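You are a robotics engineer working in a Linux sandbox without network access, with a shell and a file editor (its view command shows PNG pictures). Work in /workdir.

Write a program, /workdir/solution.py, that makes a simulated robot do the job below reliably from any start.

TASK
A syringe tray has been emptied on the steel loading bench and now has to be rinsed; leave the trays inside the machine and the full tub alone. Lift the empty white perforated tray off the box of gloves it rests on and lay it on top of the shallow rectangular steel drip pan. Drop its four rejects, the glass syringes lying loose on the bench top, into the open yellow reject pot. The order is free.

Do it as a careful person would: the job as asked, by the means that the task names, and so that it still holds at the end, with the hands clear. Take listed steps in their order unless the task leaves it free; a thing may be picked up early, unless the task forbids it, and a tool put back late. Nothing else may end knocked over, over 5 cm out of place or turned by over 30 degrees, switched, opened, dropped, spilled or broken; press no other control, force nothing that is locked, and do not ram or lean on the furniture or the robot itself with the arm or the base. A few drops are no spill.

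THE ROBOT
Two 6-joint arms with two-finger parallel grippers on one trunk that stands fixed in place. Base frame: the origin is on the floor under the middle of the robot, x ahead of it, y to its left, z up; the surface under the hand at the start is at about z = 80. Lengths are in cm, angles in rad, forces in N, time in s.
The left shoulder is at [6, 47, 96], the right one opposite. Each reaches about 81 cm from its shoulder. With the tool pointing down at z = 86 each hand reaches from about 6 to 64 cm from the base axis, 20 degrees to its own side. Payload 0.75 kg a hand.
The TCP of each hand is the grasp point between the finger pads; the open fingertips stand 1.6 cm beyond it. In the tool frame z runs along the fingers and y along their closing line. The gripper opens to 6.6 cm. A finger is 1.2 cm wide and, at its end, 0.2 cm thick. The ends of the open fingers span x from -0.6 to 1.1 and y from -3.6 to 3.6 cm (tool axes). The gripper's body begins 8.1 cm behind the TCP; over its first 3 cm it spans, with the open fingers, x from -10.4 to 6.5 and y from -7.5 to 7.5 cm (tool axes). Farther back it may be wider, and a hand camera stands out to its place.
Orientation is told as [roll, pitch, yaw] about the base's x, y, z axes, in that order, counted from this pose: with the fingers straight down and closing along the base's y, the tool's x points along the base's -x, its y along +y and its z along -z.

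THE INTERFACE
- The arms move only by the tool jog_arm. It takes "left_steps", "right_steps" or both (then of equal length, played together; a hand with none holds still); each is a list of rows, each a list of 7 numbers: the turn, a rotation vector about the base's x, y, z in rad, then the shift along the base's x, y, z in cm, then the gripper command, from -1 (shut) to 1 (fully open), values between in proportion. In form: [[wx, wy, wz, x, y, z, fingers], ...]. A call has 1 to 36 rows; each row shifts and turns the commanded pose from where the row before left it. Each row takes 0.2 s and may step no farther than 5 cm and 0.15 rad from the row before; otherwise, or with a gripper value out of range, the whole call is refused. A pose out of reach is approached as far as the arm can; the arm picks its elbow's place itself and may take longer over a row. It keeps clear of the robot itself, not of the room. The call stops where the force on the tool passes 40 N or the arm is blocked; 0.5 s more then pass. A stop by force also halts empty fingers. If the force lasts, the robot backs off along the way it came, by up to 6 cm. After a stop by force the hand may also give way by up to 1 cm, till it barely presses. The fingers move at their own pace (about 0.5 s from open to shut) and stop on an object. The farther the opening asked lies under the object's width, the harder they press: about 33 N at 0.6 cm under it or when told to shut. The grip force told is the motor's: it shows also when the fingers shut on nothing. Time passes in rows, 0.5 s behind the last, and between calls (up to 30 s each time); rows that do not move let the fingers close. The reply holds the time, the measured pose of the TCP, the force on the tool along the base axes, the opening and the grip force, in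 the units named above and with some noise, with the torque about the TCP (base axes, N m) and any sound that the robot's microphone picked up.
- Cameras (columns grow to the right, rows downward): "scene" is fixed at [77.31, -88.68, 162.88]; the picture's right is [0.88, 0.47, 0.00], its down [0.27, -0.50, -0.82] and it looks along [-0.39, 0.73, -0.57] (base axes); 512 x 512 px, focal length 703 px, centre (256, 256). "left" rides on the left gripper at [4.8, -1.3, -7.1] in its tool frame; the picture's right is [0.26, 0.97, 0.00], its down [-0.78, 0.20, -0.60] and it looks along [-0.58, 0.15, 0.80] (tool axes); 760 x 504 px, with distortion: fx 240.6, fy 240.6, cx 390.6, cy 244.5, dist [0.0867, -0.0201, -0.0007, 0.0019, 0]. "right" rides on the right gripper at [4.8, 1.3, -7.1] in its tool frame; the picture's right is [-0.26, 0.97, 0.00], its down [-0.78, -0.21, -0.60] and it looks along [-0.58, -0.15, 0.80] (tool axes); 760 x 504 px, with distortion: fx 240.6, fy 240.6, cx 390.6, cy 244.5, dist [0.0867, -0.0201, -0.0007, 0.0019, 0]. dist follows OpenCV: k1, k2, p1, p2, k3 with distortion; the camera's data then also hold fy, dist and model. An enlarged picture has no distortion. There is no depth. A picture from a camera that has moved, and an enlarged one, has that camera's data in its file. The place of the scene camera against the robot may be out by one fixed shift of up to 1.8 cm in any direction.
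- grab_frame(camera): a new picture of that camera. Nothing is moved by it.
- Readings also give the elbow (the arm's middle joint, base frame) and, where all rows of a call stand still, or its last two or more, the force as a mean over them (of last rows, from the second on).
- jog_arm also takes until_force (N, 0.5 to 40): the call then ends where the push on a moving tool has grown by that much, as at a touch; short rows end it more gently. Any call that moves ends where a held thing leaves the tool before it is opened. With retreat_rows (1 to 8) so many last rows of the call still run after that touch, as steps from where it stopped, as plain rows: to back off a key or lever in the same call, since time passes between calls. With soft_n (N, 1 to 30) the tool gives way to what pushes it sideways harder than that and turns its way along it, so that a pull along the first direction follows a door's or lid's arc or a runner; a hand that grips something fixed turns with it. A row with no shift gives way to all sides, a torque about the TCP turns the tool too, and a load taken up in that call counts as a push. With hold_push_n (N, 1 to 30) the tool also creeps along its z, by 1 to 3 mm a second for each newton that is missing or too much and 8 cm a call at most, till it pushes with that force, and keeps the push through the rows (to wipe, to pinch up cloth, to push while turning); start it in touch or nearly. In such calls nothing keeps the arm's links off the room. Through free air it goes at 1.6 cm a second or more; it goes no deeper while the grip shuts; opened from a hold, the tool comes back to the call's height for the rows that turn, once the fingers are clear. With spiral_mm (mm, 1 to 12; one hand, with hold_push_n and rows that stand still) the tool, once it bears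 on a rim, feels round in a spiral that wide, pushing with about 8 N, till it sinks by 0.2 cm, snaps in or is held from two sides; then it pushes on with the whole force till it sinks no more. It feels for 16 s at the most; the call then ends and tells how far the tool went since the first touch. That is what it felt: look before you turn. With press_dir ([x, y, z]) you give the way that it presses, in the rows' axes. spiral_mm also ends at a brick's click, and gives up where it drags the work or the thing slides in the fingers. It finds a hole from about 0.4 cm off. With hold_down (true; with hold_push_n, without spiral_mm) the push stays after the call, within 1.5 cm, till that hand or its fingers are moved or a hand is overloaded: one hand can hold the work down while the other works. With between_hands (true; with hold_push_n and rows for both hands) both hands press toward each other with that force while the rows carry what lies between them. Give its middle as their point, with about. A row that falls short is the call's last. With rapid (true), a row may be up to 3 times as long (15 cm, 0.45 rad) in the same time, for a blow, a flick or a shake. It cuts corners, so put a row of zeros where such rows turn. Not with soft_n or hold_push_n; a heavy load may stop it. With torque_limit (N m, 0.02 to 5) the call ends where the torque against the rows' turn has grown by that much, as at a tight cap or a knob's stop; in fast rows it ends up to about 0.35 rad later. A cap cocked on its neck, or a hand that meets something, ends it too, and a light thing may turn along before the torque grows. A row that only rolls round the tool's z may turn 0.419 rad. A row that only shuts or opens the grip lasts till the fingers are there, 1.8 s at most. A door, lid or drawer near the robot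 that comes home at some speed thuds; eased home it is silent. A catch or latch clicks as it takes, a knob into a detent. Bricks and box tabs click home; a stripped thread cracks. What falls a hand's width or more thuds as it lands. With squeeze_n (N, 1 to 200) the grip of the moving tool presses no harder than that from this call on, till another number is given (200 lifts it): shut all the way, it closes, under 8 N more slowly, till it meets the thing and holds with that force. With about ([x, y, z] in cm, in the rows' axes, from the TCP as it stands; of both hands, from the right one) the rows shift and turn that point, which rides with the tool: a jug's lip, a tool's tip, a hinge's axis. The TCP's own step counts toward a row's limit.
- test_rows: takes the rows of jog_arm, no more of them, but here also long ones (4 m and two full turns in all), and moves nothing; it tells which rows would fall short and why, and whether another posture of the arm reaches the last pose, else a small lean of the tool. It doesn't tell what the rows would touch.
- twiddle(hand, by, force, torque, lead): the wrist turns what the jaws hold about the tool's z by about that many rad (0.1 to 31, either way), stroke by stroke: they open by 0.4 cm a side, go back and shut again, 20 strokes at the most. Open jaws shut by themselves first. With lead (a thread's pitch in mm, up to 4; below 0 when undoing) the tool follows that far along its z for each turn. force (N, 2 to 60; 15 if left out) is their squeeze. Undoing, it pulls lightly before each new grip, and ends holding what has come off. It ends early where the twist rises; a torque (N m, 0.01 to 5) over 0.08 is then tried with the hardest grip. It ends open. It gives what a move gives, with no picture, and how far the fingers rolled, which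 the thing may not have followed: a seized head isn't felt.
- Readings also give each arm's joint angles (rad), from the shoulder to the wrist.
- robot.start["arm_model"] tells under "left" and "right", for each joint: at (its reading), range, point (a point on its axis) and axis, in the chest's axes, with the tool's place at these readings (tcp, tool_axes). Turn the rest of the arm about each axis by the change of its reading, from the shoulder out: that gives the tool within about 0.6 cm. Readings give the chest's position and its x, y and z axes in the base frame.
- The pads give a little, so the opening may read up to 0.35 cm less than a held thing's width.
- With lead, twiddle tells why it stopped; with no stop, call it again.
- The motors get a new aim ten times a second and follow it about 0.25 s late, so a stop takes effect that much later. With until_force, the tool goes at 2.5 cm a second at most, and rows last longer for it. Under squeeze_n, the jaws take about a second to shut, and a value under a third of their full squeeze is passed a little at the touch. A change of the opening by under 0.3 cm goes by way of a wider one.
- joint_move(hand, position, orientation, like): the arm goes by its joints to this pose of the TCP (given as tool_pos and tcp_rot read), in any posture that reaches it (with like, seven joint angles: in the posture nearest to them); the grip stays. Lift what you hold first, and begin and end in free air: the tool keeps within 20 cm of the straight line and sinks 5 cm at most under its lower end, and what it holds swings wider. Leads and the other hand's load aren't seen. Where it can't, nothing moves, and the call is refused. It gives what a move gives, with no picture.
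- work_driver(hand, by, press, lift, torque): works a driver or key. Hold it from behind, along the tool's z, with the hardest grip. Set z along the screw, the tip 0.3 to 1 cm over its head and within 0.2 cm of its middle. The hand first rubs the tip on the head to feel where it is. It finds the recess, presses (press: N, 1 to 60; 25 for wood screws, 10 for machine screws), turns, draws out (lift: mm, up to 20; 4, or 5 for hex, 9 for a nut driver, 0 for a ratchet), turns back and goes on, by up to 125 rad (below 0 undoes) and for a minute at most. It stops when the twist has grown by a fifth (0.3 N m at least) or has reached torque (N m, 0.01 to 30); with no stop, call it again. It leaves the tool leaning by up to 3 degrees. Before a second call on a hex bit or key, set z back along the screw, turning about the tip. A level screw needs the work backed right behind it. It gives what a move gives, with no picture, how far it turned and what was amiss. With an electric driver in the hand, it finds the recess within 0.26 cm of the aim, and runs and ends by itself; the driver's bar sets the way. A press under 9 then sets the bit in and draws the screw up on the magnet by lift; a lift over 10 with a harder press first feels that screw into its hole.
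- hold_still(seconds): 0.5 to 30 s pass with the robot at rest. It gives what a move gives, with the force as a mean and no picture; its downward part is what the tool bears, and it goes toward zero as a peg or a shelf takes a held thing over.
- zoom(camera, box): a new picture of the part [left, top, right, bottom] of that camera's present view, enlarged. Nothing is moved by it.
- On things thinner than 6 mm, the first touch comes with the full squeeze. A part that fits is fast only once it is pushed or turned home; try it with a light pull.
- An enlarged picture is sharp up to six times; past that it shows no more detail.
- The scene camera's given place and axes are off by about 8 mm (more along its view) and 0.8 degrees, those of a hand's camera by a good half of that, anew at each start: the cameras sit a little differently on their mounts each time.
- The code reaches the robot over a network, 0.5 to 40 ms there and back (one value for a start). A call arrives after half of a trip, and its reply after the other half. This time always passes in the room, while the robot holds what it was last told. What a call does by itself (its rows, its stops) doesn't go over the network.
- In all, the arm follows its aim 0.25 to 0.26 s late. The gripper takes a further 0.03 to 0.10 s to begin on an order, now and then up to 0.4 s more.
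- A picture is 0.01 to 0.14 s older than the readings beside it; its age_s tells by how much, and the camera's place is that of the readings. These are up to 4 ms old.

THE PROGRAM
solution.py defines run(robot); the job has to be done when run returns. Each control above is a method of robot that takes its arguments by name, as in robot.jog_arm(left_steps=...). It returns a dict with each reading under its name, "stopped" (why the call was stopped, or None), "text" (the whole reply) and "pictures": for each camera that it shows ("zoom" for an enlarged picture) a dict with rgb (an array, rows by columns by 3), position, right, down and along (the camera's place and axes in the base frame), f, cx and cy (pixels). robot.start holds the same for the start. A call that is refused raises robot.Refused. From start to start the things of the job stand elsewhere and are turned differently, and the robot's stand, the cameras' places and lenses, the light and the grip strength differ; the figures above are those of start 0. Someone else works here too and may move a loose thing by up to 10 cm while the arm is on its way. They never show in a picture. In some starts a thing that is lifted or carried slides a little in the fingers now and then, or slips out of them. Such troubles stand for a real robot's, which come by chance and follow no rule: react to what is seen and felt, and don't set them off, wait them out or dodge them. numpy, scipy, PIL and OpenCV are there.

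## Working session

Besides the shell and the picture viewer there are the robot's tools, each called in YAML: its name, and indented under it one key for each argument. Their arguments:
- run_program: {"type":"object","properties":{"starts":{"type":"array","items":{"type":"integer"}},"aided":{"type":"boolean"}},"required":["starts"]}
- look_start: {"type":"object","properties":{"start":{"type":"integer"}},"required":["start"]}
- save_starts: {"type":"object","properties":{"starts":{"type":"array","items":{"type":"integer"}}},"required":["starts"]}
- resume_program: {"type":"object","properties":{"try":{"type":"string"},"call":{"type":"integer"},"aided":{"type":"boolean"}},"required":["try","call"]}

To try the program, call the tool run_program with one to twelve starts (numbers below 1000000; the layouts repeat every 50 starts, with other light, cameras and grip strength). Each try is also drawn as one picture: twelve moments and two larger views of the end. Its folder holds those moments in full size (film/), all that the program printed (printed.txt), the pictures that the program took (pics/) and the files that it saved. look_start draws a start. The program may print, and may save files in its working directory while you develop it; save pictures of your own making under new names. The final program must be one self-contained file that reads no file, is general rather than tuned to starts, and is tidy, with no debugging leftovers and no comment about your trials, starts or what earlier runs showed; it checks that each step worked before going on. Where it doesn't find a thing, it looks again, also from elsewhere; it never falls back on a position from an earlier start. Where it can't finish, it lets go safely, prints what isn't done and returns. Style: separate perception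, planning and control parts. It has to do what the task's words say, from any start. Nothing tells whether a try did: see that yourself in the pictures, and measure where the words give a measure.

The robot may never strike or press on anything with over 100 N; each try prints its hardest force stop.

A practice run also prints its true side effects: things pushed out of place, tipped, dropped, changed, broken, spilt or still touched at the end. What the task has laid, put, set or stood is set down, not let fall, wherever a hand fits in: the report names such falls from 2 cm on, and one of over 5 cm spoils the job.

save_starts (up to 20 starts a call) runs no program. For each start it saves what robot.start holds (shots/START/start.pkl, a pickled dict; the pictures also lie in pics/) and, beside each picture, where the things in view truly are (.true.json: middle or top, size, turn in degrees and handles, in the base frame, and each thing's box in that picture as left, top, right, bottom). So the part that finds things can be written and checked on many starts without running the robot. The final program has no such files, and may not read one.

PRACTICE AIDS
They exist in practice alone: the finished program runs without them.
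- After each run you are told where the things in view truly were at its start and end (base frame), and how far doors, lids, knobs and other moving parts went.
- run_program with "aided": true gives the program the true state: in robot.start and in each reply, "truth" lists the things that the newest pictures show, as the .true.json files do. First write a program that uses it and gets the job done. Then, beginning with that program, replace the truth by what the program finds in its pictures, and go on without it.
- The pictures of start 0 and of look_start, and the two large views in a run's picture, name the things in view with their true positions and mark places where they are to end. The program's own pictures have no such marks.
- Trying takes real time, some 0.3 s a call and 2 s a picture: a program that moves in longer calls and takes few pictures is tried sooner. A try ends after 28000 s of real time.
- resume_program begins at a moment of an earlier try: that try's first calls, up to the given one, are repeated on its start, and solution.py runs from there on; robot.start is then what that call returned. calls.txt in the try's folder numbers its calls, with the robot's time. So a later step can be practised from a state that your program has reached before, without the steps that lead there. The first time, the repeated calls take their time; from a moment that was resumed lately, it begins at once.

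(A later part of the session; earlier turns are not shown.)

```bash
cd /workdir/dev; python3 summ3.py 019
```

```text
36 r r r r L2.33 (0.2) 0.2 0.2 0.2 R1.68 (0.9) R1.73 (-0.1) -0.1 -0.1 -0.1 aside -0.1 -0.1 -0.1 -0.1 F20 q1.25 Done.
37 r r r r L2.32 (0.3) 0.3 0.3 0.3 R1.67 (0.9) R1.71 (0.0) -0.0 0.0 -0.0 0.0 0.0 F18 q1.28 Done.
38 r r r [the right arm was held up: stopped in row 2 (right ] r L2.04 (-1.0) L2.06 (-0.1) -0.2 -0.2 -0.2 R1.7 (0.2) 0.2 0.2 0.2 aside 0.2 0.1 0.1 0.1 F37 q0.53 Done.
39 r [the right arm was held up: stopped in row 1 (right ] r r r r L2.15 (-0.5) L2.14 (0.1) 0.0 0.0 -0.0 R1.87 (None) R1.73 (0.6) R1.68 (-0.1) -0.0 -0.0 -0.1 aside -0.0 -0.0 -0.0 -0.0 F25 q1.07 Done.
2000 r r r r L2.21 (-0.7) L2.27 (-0.6) L2.34 (0.0) 0.2 0.2 0.2 R1.69 (-0.1) -0.1 -0.1 -0.1 -0.1 -0.1 F27 q1.09 Done.
2001 r r r r L2.23 (0.0) 0.0 0.0 0.0 R1.71 (-0.5) R1.66 (-0.2) -0.2 -0.2 -0.1 -0.1 -0.1 F21 q1.18 Done.
2002 r r r r L2.15 (-0.2) -0.0 -0.0 -0.0 R1.71 (-0.3) -0.3 -0.3 -0.3 -0.3 -0.3 F22 q1.21 Done.
2003 l l l l L2.24 (0.3) 0.4 0.4 0.4 0.4 0.4 0.4 F26 q0.94 Done.
2004 l l r~ l r~ l L2.29 (0.2) 0.3 0.2 0.6 0.6 0.6 0.6 F25 q1.04 Done.
2005 r r r r L2.17 (0.6) L1.94 (-0.0) -0.0 -0.0 -0.0 R1.64 (1.2) R1.67 (-0.1) -0.1 N -0.1 aside [things have been moved] -0.0 -0.1 -0.1 aside [things have been moved] -0.1 3.1 1.8 0.1 0.4 F21 q1.28 Done.
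2007 r r r r L2.36 (-0.3) L2.27 (-0.4) -0.3 -0.3 -0.3 R1.65 (-0.2) -0.2 -0.2 -0.2 -0.2 -0.2 F25 q1.14 Done.
2008 r r r r R2.2 (0.4) 0.4 0.3 0.4 0.4 0.3 0.3 F23 q1.08 Done.
```

```bash
cd /workdir; ls; cd dev; ls; wc -l src/*.py
```

```text
dev
pics
runs
shots
solution.py
start0
D.pkl
H.pkl
HT.pkl
N.pkl
S.pkl
build.sh
cache
cam.py
common.py
dist.py
e1.py
e2.py
e3.py
e4.py
e5.py
e6.py
ed.py
handviews.py
lat.py
lib0.py
m.png
m2.png
mont.py
old_x_arm.py
p1.py
p2.py
p3.py
runcam.py
src
src_v1
src_v2
src_v3
summ.py
summ2.py
summ3.py
syrviews.py
t1.py
t10.py
t11.py
t12.py
t13.py
t14.py
t15.py
t16.py
t17.py
t18.py
t19.py
t2.py
t20.py
t21.py
t22.py
t23.py
t24.py
t25.py
t26.py
t27.py
t28.py
t29.py
t3.py
t4.py
t5.py
t6.py
t7.py
t8.py
t9.py
  118 src/a_geom.py
   87 src/b_cam.py
  128 src/c_tray.py
   97 src/d_syringe.py
   52 src/e_pot.py
   81 src/f_pan.py
   70 src/k_kin.py
   71 src/l_room.py
  110 src/m_plan.py
  111 src/n_trayplan.py
  122 src/p_arm.py
  116 src/q_place.py
  178 src/r_syringes.py
  258 src/s_tray.py
   14 src/x_debug.py
 1613 total
```

```bash
cd /workdir/dev; cat src/a_geom.py src/b_cam.py src/c_tray.py
```

```text
import itertools

import cv2
import numpy as np
from scipy.optimize import least_squares, minimize
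from scipy.spatial import cKDTree
from scipy.spatial.transform import Rotation

# Lengths are in cm and angles in rad. A pose is a 4 x 4 matrix in the base frame.
BENCH_Z = 80.0
BOX_HALF, BOX_HEIGHT = np.array([10.75, 6.1]), 6.6
PAN_HALF, PAN_HEIGHT = np.array([8.5, 10.0]), 2.8
POT_RADIUS, POT_FOOT_RADIUS, POT_HEIGHT = 5.4, 4.35, 11.7
TRAY_HALF, TRAY_FLANGE, TRAY_HEIGHT = np.array([10.6, 12.0]), np.array([1.17, 1.75]), 1.9
HOLE_GRID, HOLE_PITCH = np.array([16, 20]), np.array([1.16, 1.01])
SYRINGE_LENGTH, SYRINGE_Z = 7.6, BENCH_Z + 0.45
STAND_EDGE = np.array([17.0, 83.5])
FINGER_TIP = 1.6
FULL_OPENING = 6.6
HOVER, HOVER_OPENING, DROP_OPENING = 6.0, 5.6, 2.2
PINCH_DEPTH, PINCH_DIP = 4.9, np.radians(12)
PINCH_STEPS = (8, 8.5), (7.5, 0), (0, 0)
FINGER_GAP = 2.2
FRAME_DOUBT = 6.0
BARREL_WIDTH = 0.67
LAYING_TILT, RELEASE_DIP = np.radians(11), np.radians(26)
WRIST_DOWN, WRIST_UP = np.eye(6)[4], -np.eye(6)[4]
PARKED = np.array([-0.3, -0.4, 2.2, 0.0, 0.0, 0.0])
ALL_THINGS = ("bench", "stand", "pot", "pan", "box", "tray")
BESIDE_TRAY = ALL_THINGS[:-1]
REJECTS = 4
WORK_CENTRE, WORK_HALF = np.array([48.0, 0.0]), np.array([32.0, 48.0])
HANDOVER_XY, HANDOVER_Z = np.array([50.0, 0.0]), BENCH_Z + 24
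EMPTY_WIDTH = 0.25
GRASP_STYLES = list(itertools.product((0, np.pi), np.radians([0, -15, 15, -30, 30]),
                                      np.radians([0, -8, 8, -16, 16]), np.radians([0, -15, 15])))
UP = np.array([0.0, 0.0, 1.0])
TOOL_DOWN = np.diag([-1.0, 1.0, -1.0])


# --------------------------------------------------------------------------- geometry

def turn(vector):
    return Rotation.from_rotvec(np.asarray(vector, float)).as_matrix()


def turn_vector(matrix):
    return Rotation.from_matrix(matrix).as_rotvec()


def make_pose(position, axes=np.eye(3)):
    pose = np.eye(4)
    pose[:3, :3], pose[:3, 3] = axes, position
    return pose


def flat_pose(xy, z, yaw=0.0):
    return make_pose([xy[0], xy[1], z], turn(yaw * UP))


def shifted(pose, shift):
    return make_pose(pose[:3, 3] + shift, pose[:3, :3])


def turned_about(pose, point, vector):
    axes = turn(vector)
    return make_pose(point - axes @ point, axes) @ pose


def transform(pose, points):
    return np.asarray(points, float) @ pose[:3, :3].T + pose[:3, 3]


def inverse(pose):
    return np.linalg.inv(pose)


def length(vector):
    return np.linalg.norm(vector, axis=-1)


def heading(azimuth):
    return np.array([np.cos(azimuth), np.sin(azimuth), 0.0])


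def azimuth_of(vector):
    return np.arctan2(vector[1], vector[0])


def wrap(angle, period=2 * np.pi):
    return (angle + period / 2) % period - period / 2


def tilt_of(pose):
    return np.arccos(np.clip(pose[2, 2], -1, 1))


def levelling(normal):
    """The smallest rotation that turns a normal upright."""
    axis = np.cross(normal, UP)
    return turn(axis * np.arctan2(length(axis), normal[2]) / max(length(axis), 1e-9))


def tool_axes(azimuth, dip, roll=0.0):
    """Tool pointing along azimuth, dip under the horizon; at roll 0 its fingers close level."""
    return turn(azimuth * UP) @ turn([0, dip - np.pi / 2, 0]) @ TOOL_DOWN @ turn(roll * UP)


def pose_gap(start, end):
    """The shift and the rotation vector that lead from one pose to another."""
    return end[:3, 3] - start[:3, 3], turn_vector(end[:3, :3] @ start[:3, :3].T)


def nudged(pose, shift, rotation):
    """A pose shifted, and turned about its own origin."""
    return make_pose(pose[:3, 3] + shift, turn(rotation) @ pose[:3, :3])


# --------------------------------------------------------------------------- perception

class Camera:
    """A picture with the pose and the lens of the camera that took it."""

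    def __init__(self, picture):
        self.rgb = np.asarray(picture["rgb"])[..., :3].astype(np.float32)
        u, _, vt = np.linalg.svd(np.array([picture[k] for k in ("right", "down", "along")], float).T)
        self.pose = make_pose(picture["position"], u @ vt)
        self.focal = np.array([picture["f"], picture.get("fy", picture["f"])], float)
        self.centre = np.array([picture["cx"], picture["cy"]], float)
        self.dist = np.array(picture.get("dist", np.zeros(5)), float)
        self.size = np.array(self.rgb.shape[1::-1])

    def project(self, points):
        """Pixels of points; those behind or far beside the camera get a negative column."""
        local = transform(inverse(self.pose), points)
        depth = np.maximum(local[..., 2], 1e-3)
        x, y = local[..., 0] / depth, local[..., 1] / depth
        beside = x * x + y * y > 3.5
        x, y = np.where(beside, 0, x), np.where(beside, 0, y)
        r2 = x * x + y * y
        k1, k2, p1, p2, k3 = self.dist
        gain = 1 + r2 * (k1 + r2 * (k2 + r2 * k3))
        pixels = np.stack([x * gain + 2 * p1 * x * y + p2 * (r2 + 2 * x * x),
                           y * gain + 2 * p2 * x * y + p1 * (r2 + 2 * y * y)], -1) * self.focal + self.centre
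        return np.where(beside[..., None], -1e4, pixels)

    def rays(self, pixels):
        """Unit sight lines through pixels, in the base frame."""
        flat = cv2.undistortPoints(((pixels - self.centre) / self.focal)[:, None], np.eye(3), self.dist)[:, 0]
        rays = np.c_[flat, np.ones(len(flat))] @ self.pose[:3, :3].T
        return rays / length(rays)[:, None]

    def sees(self, points):
        pixels = self.project(points)
        return np.all((pixels >= 1) & (pixels <= self.size - 2), axis=-1)

    def sample(self, points, image=None):
        """Values of the picture (or of an image of its size) at a 2-D array of points."""
        pixels = (self.project(points) - 0.5).astype(np.float32)
        return cv2.remap(self.rgb if image is None else image, pixels, None, cv2.INTER_LINEAR,
                         borderMode=cv2.BORDER_REPLICATE)


class PlanView:
    """A picture redrawn on the x-y plane of a pose, at `scale` pixels a cm."""

    def __init__(self, camera, plane, half, scale):
        self.plane, self.scale = plane, scale
        self.half = np.broadcast_to(np.asarray(half, float), 2)
        x, y = np.meshgrid(*[np.arange(-h, h, 1 / scale) for h in self.half])
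        self.points = transform(plane, np.stack([x, y, np.zeros_like(x)], -1))
        self.rgb = camera.sample(self.points)
        self.seen = camera.sees(self.points)
        self.grey = self.rgb.mean(axis=2)

    def blur(self, image, sigma):
        return cv2.GaussianBlur(image, (0, 0), sigma * self.scale)

    def local(self, pixels):
        return np.asarray(pixels, float) / self.scale - self.half

    def world(self, local):
        local = np.atleast_2d(local)
        return transform(self.plane, np.c_[local, np.zeros(len(local))])

    def read(self, image, local):
        """Values of an image of the view's size at a list, or a 2-D array, of local points."""
        pixels = ((np.asarray(local) + self.half) * self.scale).astype(np.float32)
        return cv2.remap(image, pixels.reshape(-1, pixels.shape[-2], 2), None, cv2.INTER_LINEAR).reshape(pixels.shape[:-1])


def peaks(score, radius, least):
    """Local maxima of an image as (column, row), to a fraction of a pixel, strongest first."""
    top = (score >= cv2.dilate(score, np.ones((2 * radius + 1,) * 2, np.uint8))) & (score > least)
    row, col = np.nonzero(top[1:-1, 1:-1])
    order = np.argsort(-score[row + 1, col + 1])
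    row, col = row[order] + 1, col[order] + 1

    def offset(before, after):
        return 0.5 * (after - before) / np.maximum(2 * score[row, col] - before - after, 1e-9)

    return np.c_[col + offset(score[row, col - 1], score[row, col + 1]),
                 row + offset(score[row - 1, col], score[row + 1, col])]


def tray_holes():
    """Grid numbers of the tray's holes: every other node of the grid."""
    nodes = np.indices(HOLE_GRID).reshape(2, -1).T
    return nodes[nodes.sum(axis=1) % 2 == 1]


def hole_places(numbers):
    return np.c_[(numbers - (HOLE_GRID - 1) / 2) * HOLE_PITCH, np.zeros(len(numbers))]


def hole_contrast(view):
    """How much darker each place of a plan view is than the ring around it."""
    core, ring = view.blur(view.grey, 0.25), view.blur(view.grey, 0.6)
    return np.where(view.seen, (ring - core) / (ring + 30), 0).astype(np.float32)


def grow_lattice(spots, seed, tree):
    """Numbers the spots that continue the staggered grid around a seed; None if there is none."""
    distance, near = tree.query(spots[seed], 5)
    if distance[1] < 1.0 or distance[4] > 2.1:
        return None
    arms = spots[near[1:]] - spots[seed]
    order = np.argsort(np.arctan2(arms[:, 1], arms[:, 0]))
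    if length(arms[order[:2]] + arms[order[2:]]).max() > 0.2:
        return None
    members = np.r_[seed, near[1:][order]]
    numbers = np.array([[0, 0], [1, 1], [-1, 1], [-1, -1], [1, -1]], float)
    for _ in range(12):
        if len(members) < 15:
            affine = np.linalg.lstsq(np.c_[spots[members], np.ones(len(members))], numbers, rcond=None)[0]
            mapping = np.vstack([affine.T, [0, 0, 1]])
        else:
            mapping = cv2.findHomography(spots[members], numbers)[0]
        if mapping is None:
            return None
        mapped = cv2.perspectiveTransform(spots[None], mapping)[0]
        diagonal = np.array([[1, 1], [1, -1]])
        nodes = np.round(mapped @ diagonal / 2) @ diagonal
        good = (length(mapped - nodes) < 0.22) & (cKDTree(numbers).query(nodes)[0] < 3.2)
        if good.sum() < 5:
            return None
        members, numbers = np.nonzero(good)[0], nodes[good]
    return members, numbers


def fit_grid_pose(camera, model, seen, plane):
    """Pose of flat model points, given where their sight lines cross a nearby plane."""
    local = transform(inverse(plane), seen)[:, :2]
    a, b = model[:, :2] - model[:, :2].mean(axis=0), local - local.mean(axis=0)
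    yaw = np.arctan2((a[:, 0] * b[:, 1] - a[:, 1] * b[:, 0]).sum(), (a * b).sum())
    start = plane @ flat_pose(local.mean(axis=0) - (turn(yaw * UP) @ model.mean(axis=0))[:2], 0, yaw)
    eye, to_plane = transform(inverse(plane), camera.pose[:3, 3]), inverse(plane) @ start

    def misfit(step):
        rays = transform(to_plane @ make_pose(step[:3], turn(step[3:])), model) - eye
        return (eye[:2] - rays[:, :2] * eye[2] / rays[:, 2:] - local).ravel()

    fit = least_squares(misfit, np.zeros(6), loss="cauchy", f_scale=0.03, x_scale=[1, 1, 1, 0.1, 0.1, 0.1])
    return start @ make_pose(fit.x[:3], turn(fit.x[3:])), np.median(length(fit.fun.reshape(-1, 2)))


def grid_offset(view):
    """The shift by whole holes that lays the tray's grid best over a plan view of a patch of it, and its score."""
    nodes = np.indices(2 * HOLE_GRID).reshape(2, -1).T - HOLE_GRID // 2
    grey, seen = [view.read(image, hole_places(nodes)[:, :2]).reshape(2 * HOLE_GRID)
                  for image in (view.blur(view.grey, 0.25), view.seen.astype(np.float32))]
    around = np.sort([np.roll(grey, step, axis) for step in (1, -1) for axis in (0, 1)], axis=0)
    # A hole that does not show counts for less where it is dark, as a hand may be in front.
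    missing = np.where(around[2] > 0.45 * np.percentile(grey[seen > 0], 90), 0.03, 0.02)
    evidence = seen * (np.clip((around[1] - grey) / (around[1] + 30), -0.03, 0.15) - missing)
    score, *shift = max((evidence[tuple((tray_holes() + HOLE_GRID // 2 + [i, j]).T)].sum(), i, j)
                        for i in range(-7, 8) for j in range(-9, 10) if (i + j) % 2 == 0)
    return shift * HOLE_PITCH, score


def locate_grid(camera, view, spots, numbers):
    """Pose of the tray's top face from a numbered patch of its holes; None if the rest does not bear it out."""
    fits = []
    for nodes in (numbers, numbers @ np.array([[0, 1], [-1, 0]])):
        nodes = nodes - nodes[np.argmin(length(nodes - nodes.mean(axis=0)))] + [7, 10]
        pose, misfit = fit_grid_pose(camera, hole_places(nodes), view.world(spots), view.plane)
        fits.append((tilt_of(inverse(view.plane) @ pose) + 3 * misfit, pose))
    view = PlanView(camera, min(fits, key=lambda fit: fit[0])[1], 24, 8)
    shift, score = grid_offset(view)
    holes, spots = hole_places(tray_holes()), view.local(peaks(hole_contrast(view), 4, 0.07))
    distance, nearest = cKDTree(holes[:, :2] + shift).query(spots)
    good = distance < 0.25
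    if good.sum() < 30 or score < 5:
        return None
    pose, misfit = fit_grid_pose(camera, holes[nearest[good]], view.world(spots[good]), view.plane @ flat_pose(shift, 0))
    return pose if misfit < 0.08 else None


def find_tray(camera, guess, half=20):
    """Pose of the tray's top face (y along its length), sought about the plane of a guess."""
    if transform(inverse(guess), camera.pose[:3, 3])[2] < 1.5:
        return None
    view = PlanView(camera, guess, half, 8)
    spots = view.local(peaks(hole_contrast(view), 4, 0.07))
    if len(spots) < 30:
        return None
    tree, tried = cKDTree(spots), np.zeros(len(spots), bool)
    for seed in np.argsort(length(spots)):
        lattice = None if tried[seed] else grow_lattice(spots, seed, tree)
        if lattice is None or len(lattice[0]) < 25:
            continue
        tried[lattice[0]] = True
        pose = locate_grid(camera, view, spots[lattice[0]], lattice[1])
        if pose is not None:
            return pose @ flat_pose([0, 0], 0, np.pi * (pose[:3, 0] @ guess[:3, 0] < 0))
    return None


def find_fingertip(camera, tray, expected):
    """How far the dark tip of a finger on the tray's top face lies from that of an expected tool pose; None if unseen."""
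    grasp = inverse(tray) @ expected
    along, tip = heading(azimuth_of(grasp[:3, 2]))[:2], transform(grasp, [0.25, 0, FINGER_TIP])[:2]
    view = PlanView(camera, tray @ flat_pose(tip, 0), 3.0, 10)
    places = transform(inverse(tray), view.points)[..., :2]
    face = ((cKDTree(hole_places(tray_holes())[:, :2]).query(places)[0] > 0.62)
            & np.all(np.abs(places) < TRAY_HALF - TRAY_FLANGE - 0.5, axis=-1))
    dark = places[face & (view.grey < 0.62 * np.percentile(view.grey[face], 80))] - tip
    if len(dark) < 15:
        return None
    depth = np.percentile(dark @ along, 99)
    end = dark[dark @ along > depth - 0.8].mean(axis=0)
    return tray[:3, :2] @ (end + (depth - end @ along) * along)
```

```bash
cd /workdir/dev; cat src/d_syringe.py src/e_pot.py src/f_pan.py src/k_kin.py src/l_room.py
```

```text
def green_excess(view):
    """How much greener each place of a plan view is than the surface around it."""
    red, green, blue = np.log(view.blur(view.rgb, 0.12) + 25).transpose(2, 0, 1)
    excess = []
    for ratio, weight in ((green - red, 1), (green - blue, 2)):
        coded = np.clip(128 + 250 * ratio, 0, 255).astype(np.uint8)
        around = (cv2.medianBlur(coded, 2 * int(2 * view.scale) + 1).astype(np.float32) - 128) / 250
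        excess.append(weight * (ratio - around))
    pale = view.seen & (green - blue < 0.35)
    return np.where(pale, np.clip(np.minimum(*excess), -0.03, 0.2), 0).astype(np.float32)


def strip(along, across):
    """A grid of points over a rectangle, given as two ranges."""
    return np.stack(np.meshgrid(np.arange(along[0], along[1] + 0.01, 0.2),
                                np.arange(across[0], across[1] + 0.01, 0.1)), -1).reshape(-1, 2)


class SyringeView(PlanView):
    """A plan view of the bench that tells how much a place (x, y, yaw towards the cap) looks like a syringe."""

    def __init__(self, camera, plane, half):
        super().__init__(camera, plane, half, 8)
        green, grey = green_excess(self), self.blur(self.grey, 0.12)
        usual = np.median(grey[self.seen]) if self.seen.any() else 0
        # A glint along the barrel takes the colour of the glass beside it.
        glint = grey > 1.15 * cv2.morphologyEx(grey, cv2.MORPH_OPEN, np.ones((5, 5), np.uint8))
        self.green = np.where(glint, cv2.morphologyEx(green, cv2.MORPH_CLOSE, np.ones((5, 5), np.uint8)), green)
        self.shade = np.where(self.seen, -np.log(np.maximum(grey + 25, 0.5 * (usual + 25))), -5).astype(np.float32)

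    def evidence(self, places):
        """Greenness of the barrel and darkness of the cap at each of some places."""
        x, y, yaw = np.atleast_2d(places).T[..., None]

        def mean(image, along, across):
            u, v = strip(along, across).T
            points = np.stack([x + u * np.cos(yaw) - v * np.sin(yaw), y + u * np.sin(yaw) + v * np.cos(yaw)], -1)
            return self.read(image, points).mean(axis=-1)

        def ridge(image, along):
            return mean(image, along, (-0.3, 0.3)) - (mean(image, along, (0.7, 1.0)) + mean(image, along, (-1.0, -0.7))) / 2

        cap = ridge(self.shade, (2.4, 3.6)) - 0.5 * ridge(self.shade, (4.1, 4.5)) - 0.5 * ridge(self.shade, (1.2, 1.8))
        return ridge(self.green, (-3.6, 1.8)), cap

    def likeness(self, places):
        barrel, cap = self.evidence(places)
        return barrel + 0.15 * np.minimum(cap, 15 * barrel)

    def fit(self, start):
        """The pose of the syringe that fits best near a place, with its evidence."""
        simplex = start + np.vstack([np.zeros(3), np.diag([0.25, 0.25, 0.08])])
        place = minimize(lambda place: -self.likeness(place)[0], start, method="Nelder-Mead",
                         options=dict(initial_simplex=simplex, xatol=0.02, fatol=1e-3)).x
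        return self.plane @ flat_pose(place[:2], 0, place[2]), *np.ravel(self.evidence(place))

    def barrel_spots(self):
        """Places and directions where a thin green bar shows."""
        reach = int(3 * self.scale)
        x, y = np.meshgrid(*[np.arange(-reach, reach + 1) / self.scale] * 2)
        yaws, scores = np.arange(0, np.pi, np.pi / 24), []
        for yaw in yaws:
            along, across = x * np.cos(yaw) + y * np.sin(yaw), y * np.cos(yaw) - x * np.sin(yaw)
            halves = []
            for half in (np.abs(along - 1.3) < 1.3, np.abs(along + 1.3) < 1.3):
                core, *sides = [(half & (np.abs(across - middle) < width)).astype(np.float32)
                                for middle, width in ((0, 0.35), (0.95, 0.25), (-0.95, 0.25))]
                halves += [cv2.filter2D(self.green, -1, core / core.sum() - side / side.sum()) for side in sides]
            scores.append(np.min(halves, axis=0))
        best = np.argmax(scores, axis=0)
        spots = peaks(np.max(scores, axis=0), int(0.7 * self.scale), 0.02)[:16]
        return [np.r_[self.local(spot), yaws[best[int(round(spot[1])), int(round(spot[0]))]]] for spot in spots]


def find_syringes(camera, centre, half):
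    """Poses of the syringes lying on the bench around a centre; x points from the middle to the cap."""
    view, found = SyringeView(camera, flat_pose(centre, SYRINGE_Z), half), []
    for x, y, yaw in view.barrel_spots():
        starts = [np.r_[[x, y] + slide * heading(way)[:2], way] for way in (yaw, yaw + np.pi)
                  for slide in np.arange(-1, 3.6, 0.5)]
        pose, barrel, cap = view.fit(starts[np.argmax(view.likeness(starts))])
        if 0.022 < barrel < 0.1 and 0.15 < cap < 1 and all(length(pose[:3, 3] - other[:3, 3]) > 0.8 for other in found):
            found.append(pose)
            print('      syr', pose[:2, 3], round(np.degrees(azimuth_of(pose[:3, 0]))), round(float(barrel), 3), round(float(cap), 2))  #dbg
    return found


def track_syringe(camera, syringe, reach):
    """Pose of a syringe that is expected near a pose, pointing about the same way; None if there is none."""
    view = SyringeView(camera, syringe, reach + 5)
    places = np.array(list(itertools.product(np.arange(-reach, reach + 0.1, 0.5), np.arange(-reach, reach + 0.1, 0.25),
                                             np.arange(-0.2, 0.21, 0.08))))
    pose, barrel, cap = view.fit(places[np.argmax(view.likeness(places) * (1 - 0.02 * places[:, 1] ** 2))])
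    print('      trk', pose[:2, 3], round(np.degrees(azimuth_of(pose[:3, 0]))), round(float(barrel), 3), round(float(cap), 2))  #dbg
    return pose if barrel > 0.014 and cap > 0.04 else None


def yellow_outline(camera):
    """Pixels on the outline of the largest patch of strong yellow, with its cut-off parts; None if there is none."""
    red, green, blue = cv2.GaussianBlur(camera.rgb, (0, 0), 0.8).transpose(2, 0, 1)
    yellow = (green - blue > 0.45 * (green + 20)) & (green > 0.55 * red) & (green < 1.1 * red)
    mask = cv2.morphologyEx(yellow.astype(np.uint8), cv2.MORPH_OPEN, np.ones((3, 3), np.uint8))
    outlines = cv2.findContours(mask, cv2.RETR_EXTERNAL, cv2.CHAIN_APPROX_NONE)[0]
    largest = max(outlines, key=cv2.contourArea, default=None)
    if largest is None or cv2.contourArea(largest) < 400:
        return None
    area, tree = cv2.contourArea(largest), cKDTree(largest[:, 0])
    return np.vstack([part[:, 0] + 0.5 for part in outlines
                      if cv2.contourArea(part) > 0.05 * area and tree.query(part[:, 0])[0].min() < 0.5 * np.sqrt(area)])


def find_pot(camera, play=0.0):
    """Pose of the pot's rim, fitted to its silhouette; play (cm) is the doubt about the camera's height."""
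    outline = yellow_outline(camera)
    if outline is None:
        return None
    eye, rays = camera.pose[:3, 3], camera.rays(outline)
    sight = rays.mean(axis=0) / length(rays.mean(axis=0))
    facing = levelling(sight)
    around = np.array([heading(angle) for angle in np.linspace(0, 2 * np.pi, 72, endpoint=False)])
    model = np.vstack([around * POT_RADIUS, around * POT_FOOT_RADIUS - POT_HEIGHT * UP])

    def extent(lines):
        lines = lines @ facing.T
        return (lines / np.maximum(lines[:, 2:], 1e-3)) @ around.T

    def pose_at(step):
        return make_pose([step[0], step[1], BENCH_Z + POT_HEIGHT + play * step[2]], turn(0.05 * play * np.r_[step[3:], 0]))

    def overhang(step):
        rim = pose_at(step)
        return (extent(transform(rim, model) - eye).max(axis=0) - seen) * length(rim[:3, 3] - eye)

    def misfit(step):
        # Something in front of the pot can only make its silhouette smaller.
        gaps = overhang(step)
        return np.r_[np.where(gaps > 0, 0.3 * np.tanh(gaps / 0.3), gaps), 0.3 * step[2:]]

    seen = extent(rays).max(axis=0)
    if sight[2] > -0.1:
        return None
    starts = [eye + sight * (BENCH_Z + height - eye[2]) / sight[2] for height in (3, 7, 11)]
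    fit = min((least_squares(misfit, np.r_[start[:2], 0, 0, 0]) for start in starts), key=lambda fit: fit.cost)
    gaps = overhang(fit.x)
    if np.mean(np.abs(gaps) < 0.3) < 0.45 or gaps.min() < -0.8:
        return None
    return make_pose(pose_at(fit.x)[:3, 3])


def pan_sides(count):
    """Points along the four sides of the pan's rim, and the outward normal at each."""
    normals = np.array([[1, 0], [0, 1], [-1, 0], [0, -1]], float)[:, None]
    along = np.linspace(-0.85, 0.85, count)[None, :, None] * normals[..., ::-1]
    return (normals + along) * PAN_HALF, np.broadcast_to(normals, along.shape)


def in_sight(camera, view, tray):
    """Which places of a plan view are in the picture and not behind the tray."""
    if tray is None:
        return view.seen
    eye, places = transform(inverse(tray), camera.pose[:3, 3]), transform(inverse(tray), view.points)
    share = (eye[2] + TRAY_HEIGHT / 2) / (eye[2] - places[..., 2:])
    crossing = eye[:2] + share * (places[..., :2] - eye[:2])
    return view.seen & ~(np.all(np.abs(crossing) < TRAY_HALF + 1, axis=-1) & (share[..., 0] > 0))


def search_pan(camera, centre, half, tray):
    """Rough pose of the pan's rim: where a rectangle of dark walls stands out from the bench."""
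    scale, border, levels = 2, 16, []
    for height in (PAN_HEIGHT / 2, PAN_HEIGHT, 0):
        view = PlanView(camera, flat_pose(centre, BENCH_Z + height), np.asarray(half) + border, 3 * scale)
        level = np.where(in_sight(camera, view, tray), np.log(view.blur(view.grey, 0.25) + 20), np.nan)
        levels.append(level[::3, ::3])

    def around(level, offset):
        col, row = np.round((offset + border) * scale).astype(int)
        return level[row:row + len(level) - 2 * border * scale, col:col + level.shape[1] - 2 * border * scale]

    best = (-np.inf,)
    for yaw in np.arange(0, np.pi, np.pi / 45):
        sides = []
        for points, normals in zip(*[part @ turn(yaw * UP)[:2, :2].T for part in pan_sides(8)]):
            steps = [np.maximum(around(levels[1], p + 0.8 * n), around(levels[2], p + 1.2 * n)) - around(levels[0], p - 0.3 * n)
                     for p, n in zip(points, normals)]
            sides.append(np.nan_to_num(np.clip(steps, -0.2, 0.4)).mean(axis=0))
        score = np.mean(sides, axis=0)
        row, col = np.unravel_index(np.argmax(score), score.shape)
        if score[row, col] > best[0]:
            best = score[row, col], flat_pose(centre[:2] + np.array([col, row]) / scale - half, BENCH_Z + PAN_HEIGHT, yaw)
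    return best


def fit_pan(camera, rough, tray):
    """Pose of the pan's rim fitted to the edges near a rough pose, and how much of each side shows an edge."""
    view = PlanView(camera, rough, 14, 10)
    level = np.log(view.grey + 20)
    points, normals = pan_sides(24)
    edges = []
    for axis, sigma in ((1, (0.8, 4)), (0, (4, 0.8))):
        slope = np.abs(np.gradient(cv2.GaussianBlur(level, (0, 0), sigma[0], sigmaY=sigma[1]), axis=axis)) * view.scale
        edges.append((view.blur(np.minimum(slope, 0.8) / 0.8, 0.12) * in_sight(camera, view, tray)).astype(np.float32))

    def support(place):
        moved = points @ turn(place[2] * UP)[:2, :2].T + place[:2]
        return np.array([view.read(edges[side % 2], moved[side]).mean() for side in range(4)])

    shifts = np.arange(-1.5, 1.6, 0.25)
    start = max(([x, y, yaw] for x in shifts for y in shifts for yaw in np.arange(-0.09, 0.1, 0.03)),
                key=lambda place: support(np.array(place)).sum())
    place = minimize(lambda place: -support(place).sum(), start, method="Nelder-Mead", options=dict(
        initial_simplex=start + np.vstack([np.zeros(3), np.diag([0.15, 0.15, 0.015])]), xatol=0.01, fatol=1e-3)).x
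    return rough @ flat_pose(place[:2], 0, place[2]), support(place)


def find_pan(camera, centre, half, tray=None):
    """Pose of the pan's rim (y along its length) within a rectangle of bench; None unless three sides show."""
    contrast, rough = search_pan(camera, centre, half, tray)
    if contrast < 0.18:
        return None
    pose, support = fit_pan(camera, rough, tray)
    return pose if np.sort(support)[1] > 0.3 and support.mean() > 0.45 else None


def pan_shows(camera, pan, tray):
    """Whether a long and a short side of the pan, as far as the tray leaves them in sight, are at a known pose."""
    pose, support = fit_pan(camera, pan, tray)
    print('      pan shows', pose[:2, 3] - pan[:2, 3], support)  #dbg
    return length(pose[:3, 3] - pan[:3, 3]) < 0.7 and min(support[::2].max(), support[1::2].max()) > 0.3


# --------------------------------------------------------------------------- planning

class Kinematics:
    """Closed-form kinematics of one arm, elbow up, with its sizes taken from the arm model."""

    STRAIGHT = np.array([[0.0, 0.0, 1.0], [0.0, 1.0, 0.0], [-1.0, 0.0, 0.0]])
    JOINTS = [0, 1, 3, 4, 5, 6]
    LEAST_FOLD = 0.55

    def __init__(self, model, chest):
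        points, tcp = np.array(model["point"], float), np.array(model["tcp"], float)
        self.shoulder = chest + points[1]
        upper_arm, forearm = points[3] - points[1], points[5] - points[3]
        self.upper_arm, self.forearm, self.hand = length(upper_arm), length(forearm), length(tcp - points[5])
        ahead = np.cross(model["axis"][1], UP)
        self.crank = np.arctan2(upper_arm @ ahead, upper_arm[2]) - model["at"][1]
        mirror = np.sign(model["axis"][0][2])
        self.signs = np.array([mirror, 1, 1, mirror, 1, mirror])
        self.limits = np.array(model["range"], float)[self.JOINTS]
        self.limits[2, 0] = max(self.limits[2, 0], self.crank + self.LEAST_FOLD)

    def frames(self, joints):
        """Elbow point, wrist point and tool pose."""
        waist, lift, elbow, twist, bend, roll = joints * self.signs
        plane = turn(waist * UP)
        elbow_at = self.shoulder + plane @ turn([0, lift + self.crank, 0]) @ (self.upper_arm * UP)
        forearm = plane @ turn([0, lift + elbow - np.pi / 2, 0]) @ turn([twist, 0, 0])
        wrist_at = elbow_at + self.forearm * forearm[:, 0]
        axes = forearm @ turn([0, bend, 0]) @ turn([roll, 0, 0]) @ self.STRAIGHT
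        return elbow_at, wrist_at, make_pose(wrist_at + self.hand * axes[:, 2], axes)

    def pose(self, joints):
        return self.frames(joints)[2]

    def postures(self, pose):
        """The joint angles that give a tool pose, with the wrist bent either way; stops not heeded."""
        wrist = pose[:3, 3] - self.hand * pose[:3, 2] - self.shoulder
        span, a, b = length(wrist), self.upper_arm, self.forearm
        if not abs(a - b) + 5 < span < a + b:
            return []
        waist = azimuth_of(wrist)
        lean = np.arccos(wrist[2] / span) - np.arccos((a * a + span * span - b * b) / (2 * a * span))
        fold = np.arccos((span * span - a * a - b * b) / (2 * a * b))
        rest = (turn(waist * UP) @ turn([0, lean + fold - np.pi / 2, 0])).T @ pose[:3, :3] @ self.STRAIGHT.T
        bend = np.arccos(np.clip(rest[0, 0], -1, 1))
        twist, roll = np.arctan2(rest[1, 0], -rest[2, 0]), np.arctan2(rest[0, 1], rest[0, 2])
        return [np.r_[waist, lean - self.crank, fold + self.crank, wrist_joints] * self.signs
                for wrist_joints in ([twist, bend, roll], [wrap(twist + np.pi), -bend, wrap(roll + np.pi)])]

    def slack(self, joints):
        """How far the nearest joint is from its stop."""
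        return min((joints - self.limits[:, 0]).min(), (self.limits[:, 1] - joints).min())

    def solve(self, pose, like, slack=0.0):
        """The posture for a pose with the wrist bent as in `like`; None if the joints do not allow it."""
        options = self.postures(pose)
        joints = options[int(like[4] < 0)] if options else None
        return joints if options and self.slack(joints) >= slack else None

    def trace(self, poses, like, slack=0.0):
        """Postures along a chain of nearby poses; None if one is out of reach or the wrist would whirl."""
        chain = []
        for pose in poses:
            joints = self.solve(pose, like, slack)
            if joints is None or (chain and np.abs(joints - chain[-1]).max() > 1.0):
                return None
            chain.append(joints)
        return chain


def block_points(x, y, z):
    """Points over the faces of a block given by three ranges."""
    ticks = [np.linspace(low, high, int((high - low) / 1.5) + 2) for low, high in (x, y, z)]
    grid = np.stack(np.meshgrid(*ticks), -1).reshape(-1, 3)
    return grid[np.any([np.isin(grid[:, i], ticks[i][[0, -1]]) for i in range(3)], axis=0)]


def finger_points(opening):
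    """Points over both fingers, in the tool frame; a finger widens and thickens from its tip."""
    points = []
    for back in np.arange(0, 9.7, 0.8):
        share = min(back / 7.3, 1)
        for x in np.linspace(-0.3 - share, 0.75 + 2.35 * share, 3):
            points += [[x, side * (opening / 2 + thickness), FINGER_TIP - back]
                       for side in (-1, 1) for thickness in (0, 0.2 + 2.2 * share)]
    return np.array(points)


GRIPPER_BODY = np.vstack([block_points((-2, 2.5), (-7.5, 7.5), (-11.2, -8.1)),
                          block_points((-3, 3), (-3, 3), (-16, -11.2)),
                          block_points((-10.4, -6), (-2.2, 2.2), (-14, -9)),
                          block_points((4, 6.5), (-2.5, 2.5), (-9, -6.8))])
TRAY_BODY = block_points(TRAY_HALF[0] * np.array([-1, 1]), TRAY_HALF[1] * np.array([-1, 1]), (-TRAY_HEIGHT, 0))
SYRINGE_BODY = block_points(SYRINGE_LENGTH / 2 * np.array([-1, 1]), (-0.4, 0.4), (-0.4, 0.4))


def block_distance(points, top, half, height):
    """Signed distance from points to a block, given the pose of its top face."""
    local = np.abs(transform(inverse(top), points) + height / 2 * UP) - np.r_[half, height / 2]
    return length(np.maximum(local, 0)) + np.minimum(local.max(axis=1), 0)


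class Layout:
    """Where the things stand, each as the pose of its top face, and how near something comes to them."""

    def __init__(self, tray=None, box=None, pan=None, pot=None):
        self.tray, self.box, self.pan, self.pot = tray, box, pan, pot

    def distance(self, name, points):
        if name == "bench":
            return points[:, 2] - BENCH_Z
        if name == "stand":
            return length(np.maximum(points[:, ::2] - STAND_EDGE, 0))
        top = getattr(self, name.split()[0])
        if top is None:
            return np.full(len(points), np.inf)
        if name in ("pot", "pot wall"):
            local = transform(inverse(top), points)
            outside = length(local[:, :2]) - POT_RADIUS
            if name == "pot wall":
                outside = np.abs(outside + 0.3) - 0.3
            return np.hypot(np.maximum(outside, 0), np.maximum(local[:, 2], 0))
        sizes = {"tray": (TRAY_HALF, TRAY_HEIGHT), "box": (BOX_HALF, BOX_HEIGHT), "pan": (PAN_HALF, PAN_HEIGHT)}
        return block_distance(points, top, *sizes[name])

    def clearance(self, points, names):
        return min(self.distance(name, points).min() for name in names)

    def lies_open(self, point, eye):
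        """Whether a point is on the stretch of bench that is worked on, with no tall thing between it and an eye."""
        return (np.all(np.abs(point[:2] - WORK_CENTRE) < WORK_HALF - [0, 8])
                and self.clearance(np.linspace(point, eye, 40), ("pot", "box", "tray")) > 0)

    def arm_clearance(self, kinematics, joints, names):
        """Least distance of the gripper's body, the wrist and the forearm from the named things."""
        elbow, wrist, tool = kinematics.frames(joints)
        knuckle = wrist + np.outer(np.linspace(-2, 3, 3), tool[:3, 2])
        return min(self.clearance(transform(tool, GRIPPER_BODY), names), self.clearance(knuckle, names) - 4.2,
                   self.clearance(np.linspace(wrist, elbow, 9), names) - 3.2)
```

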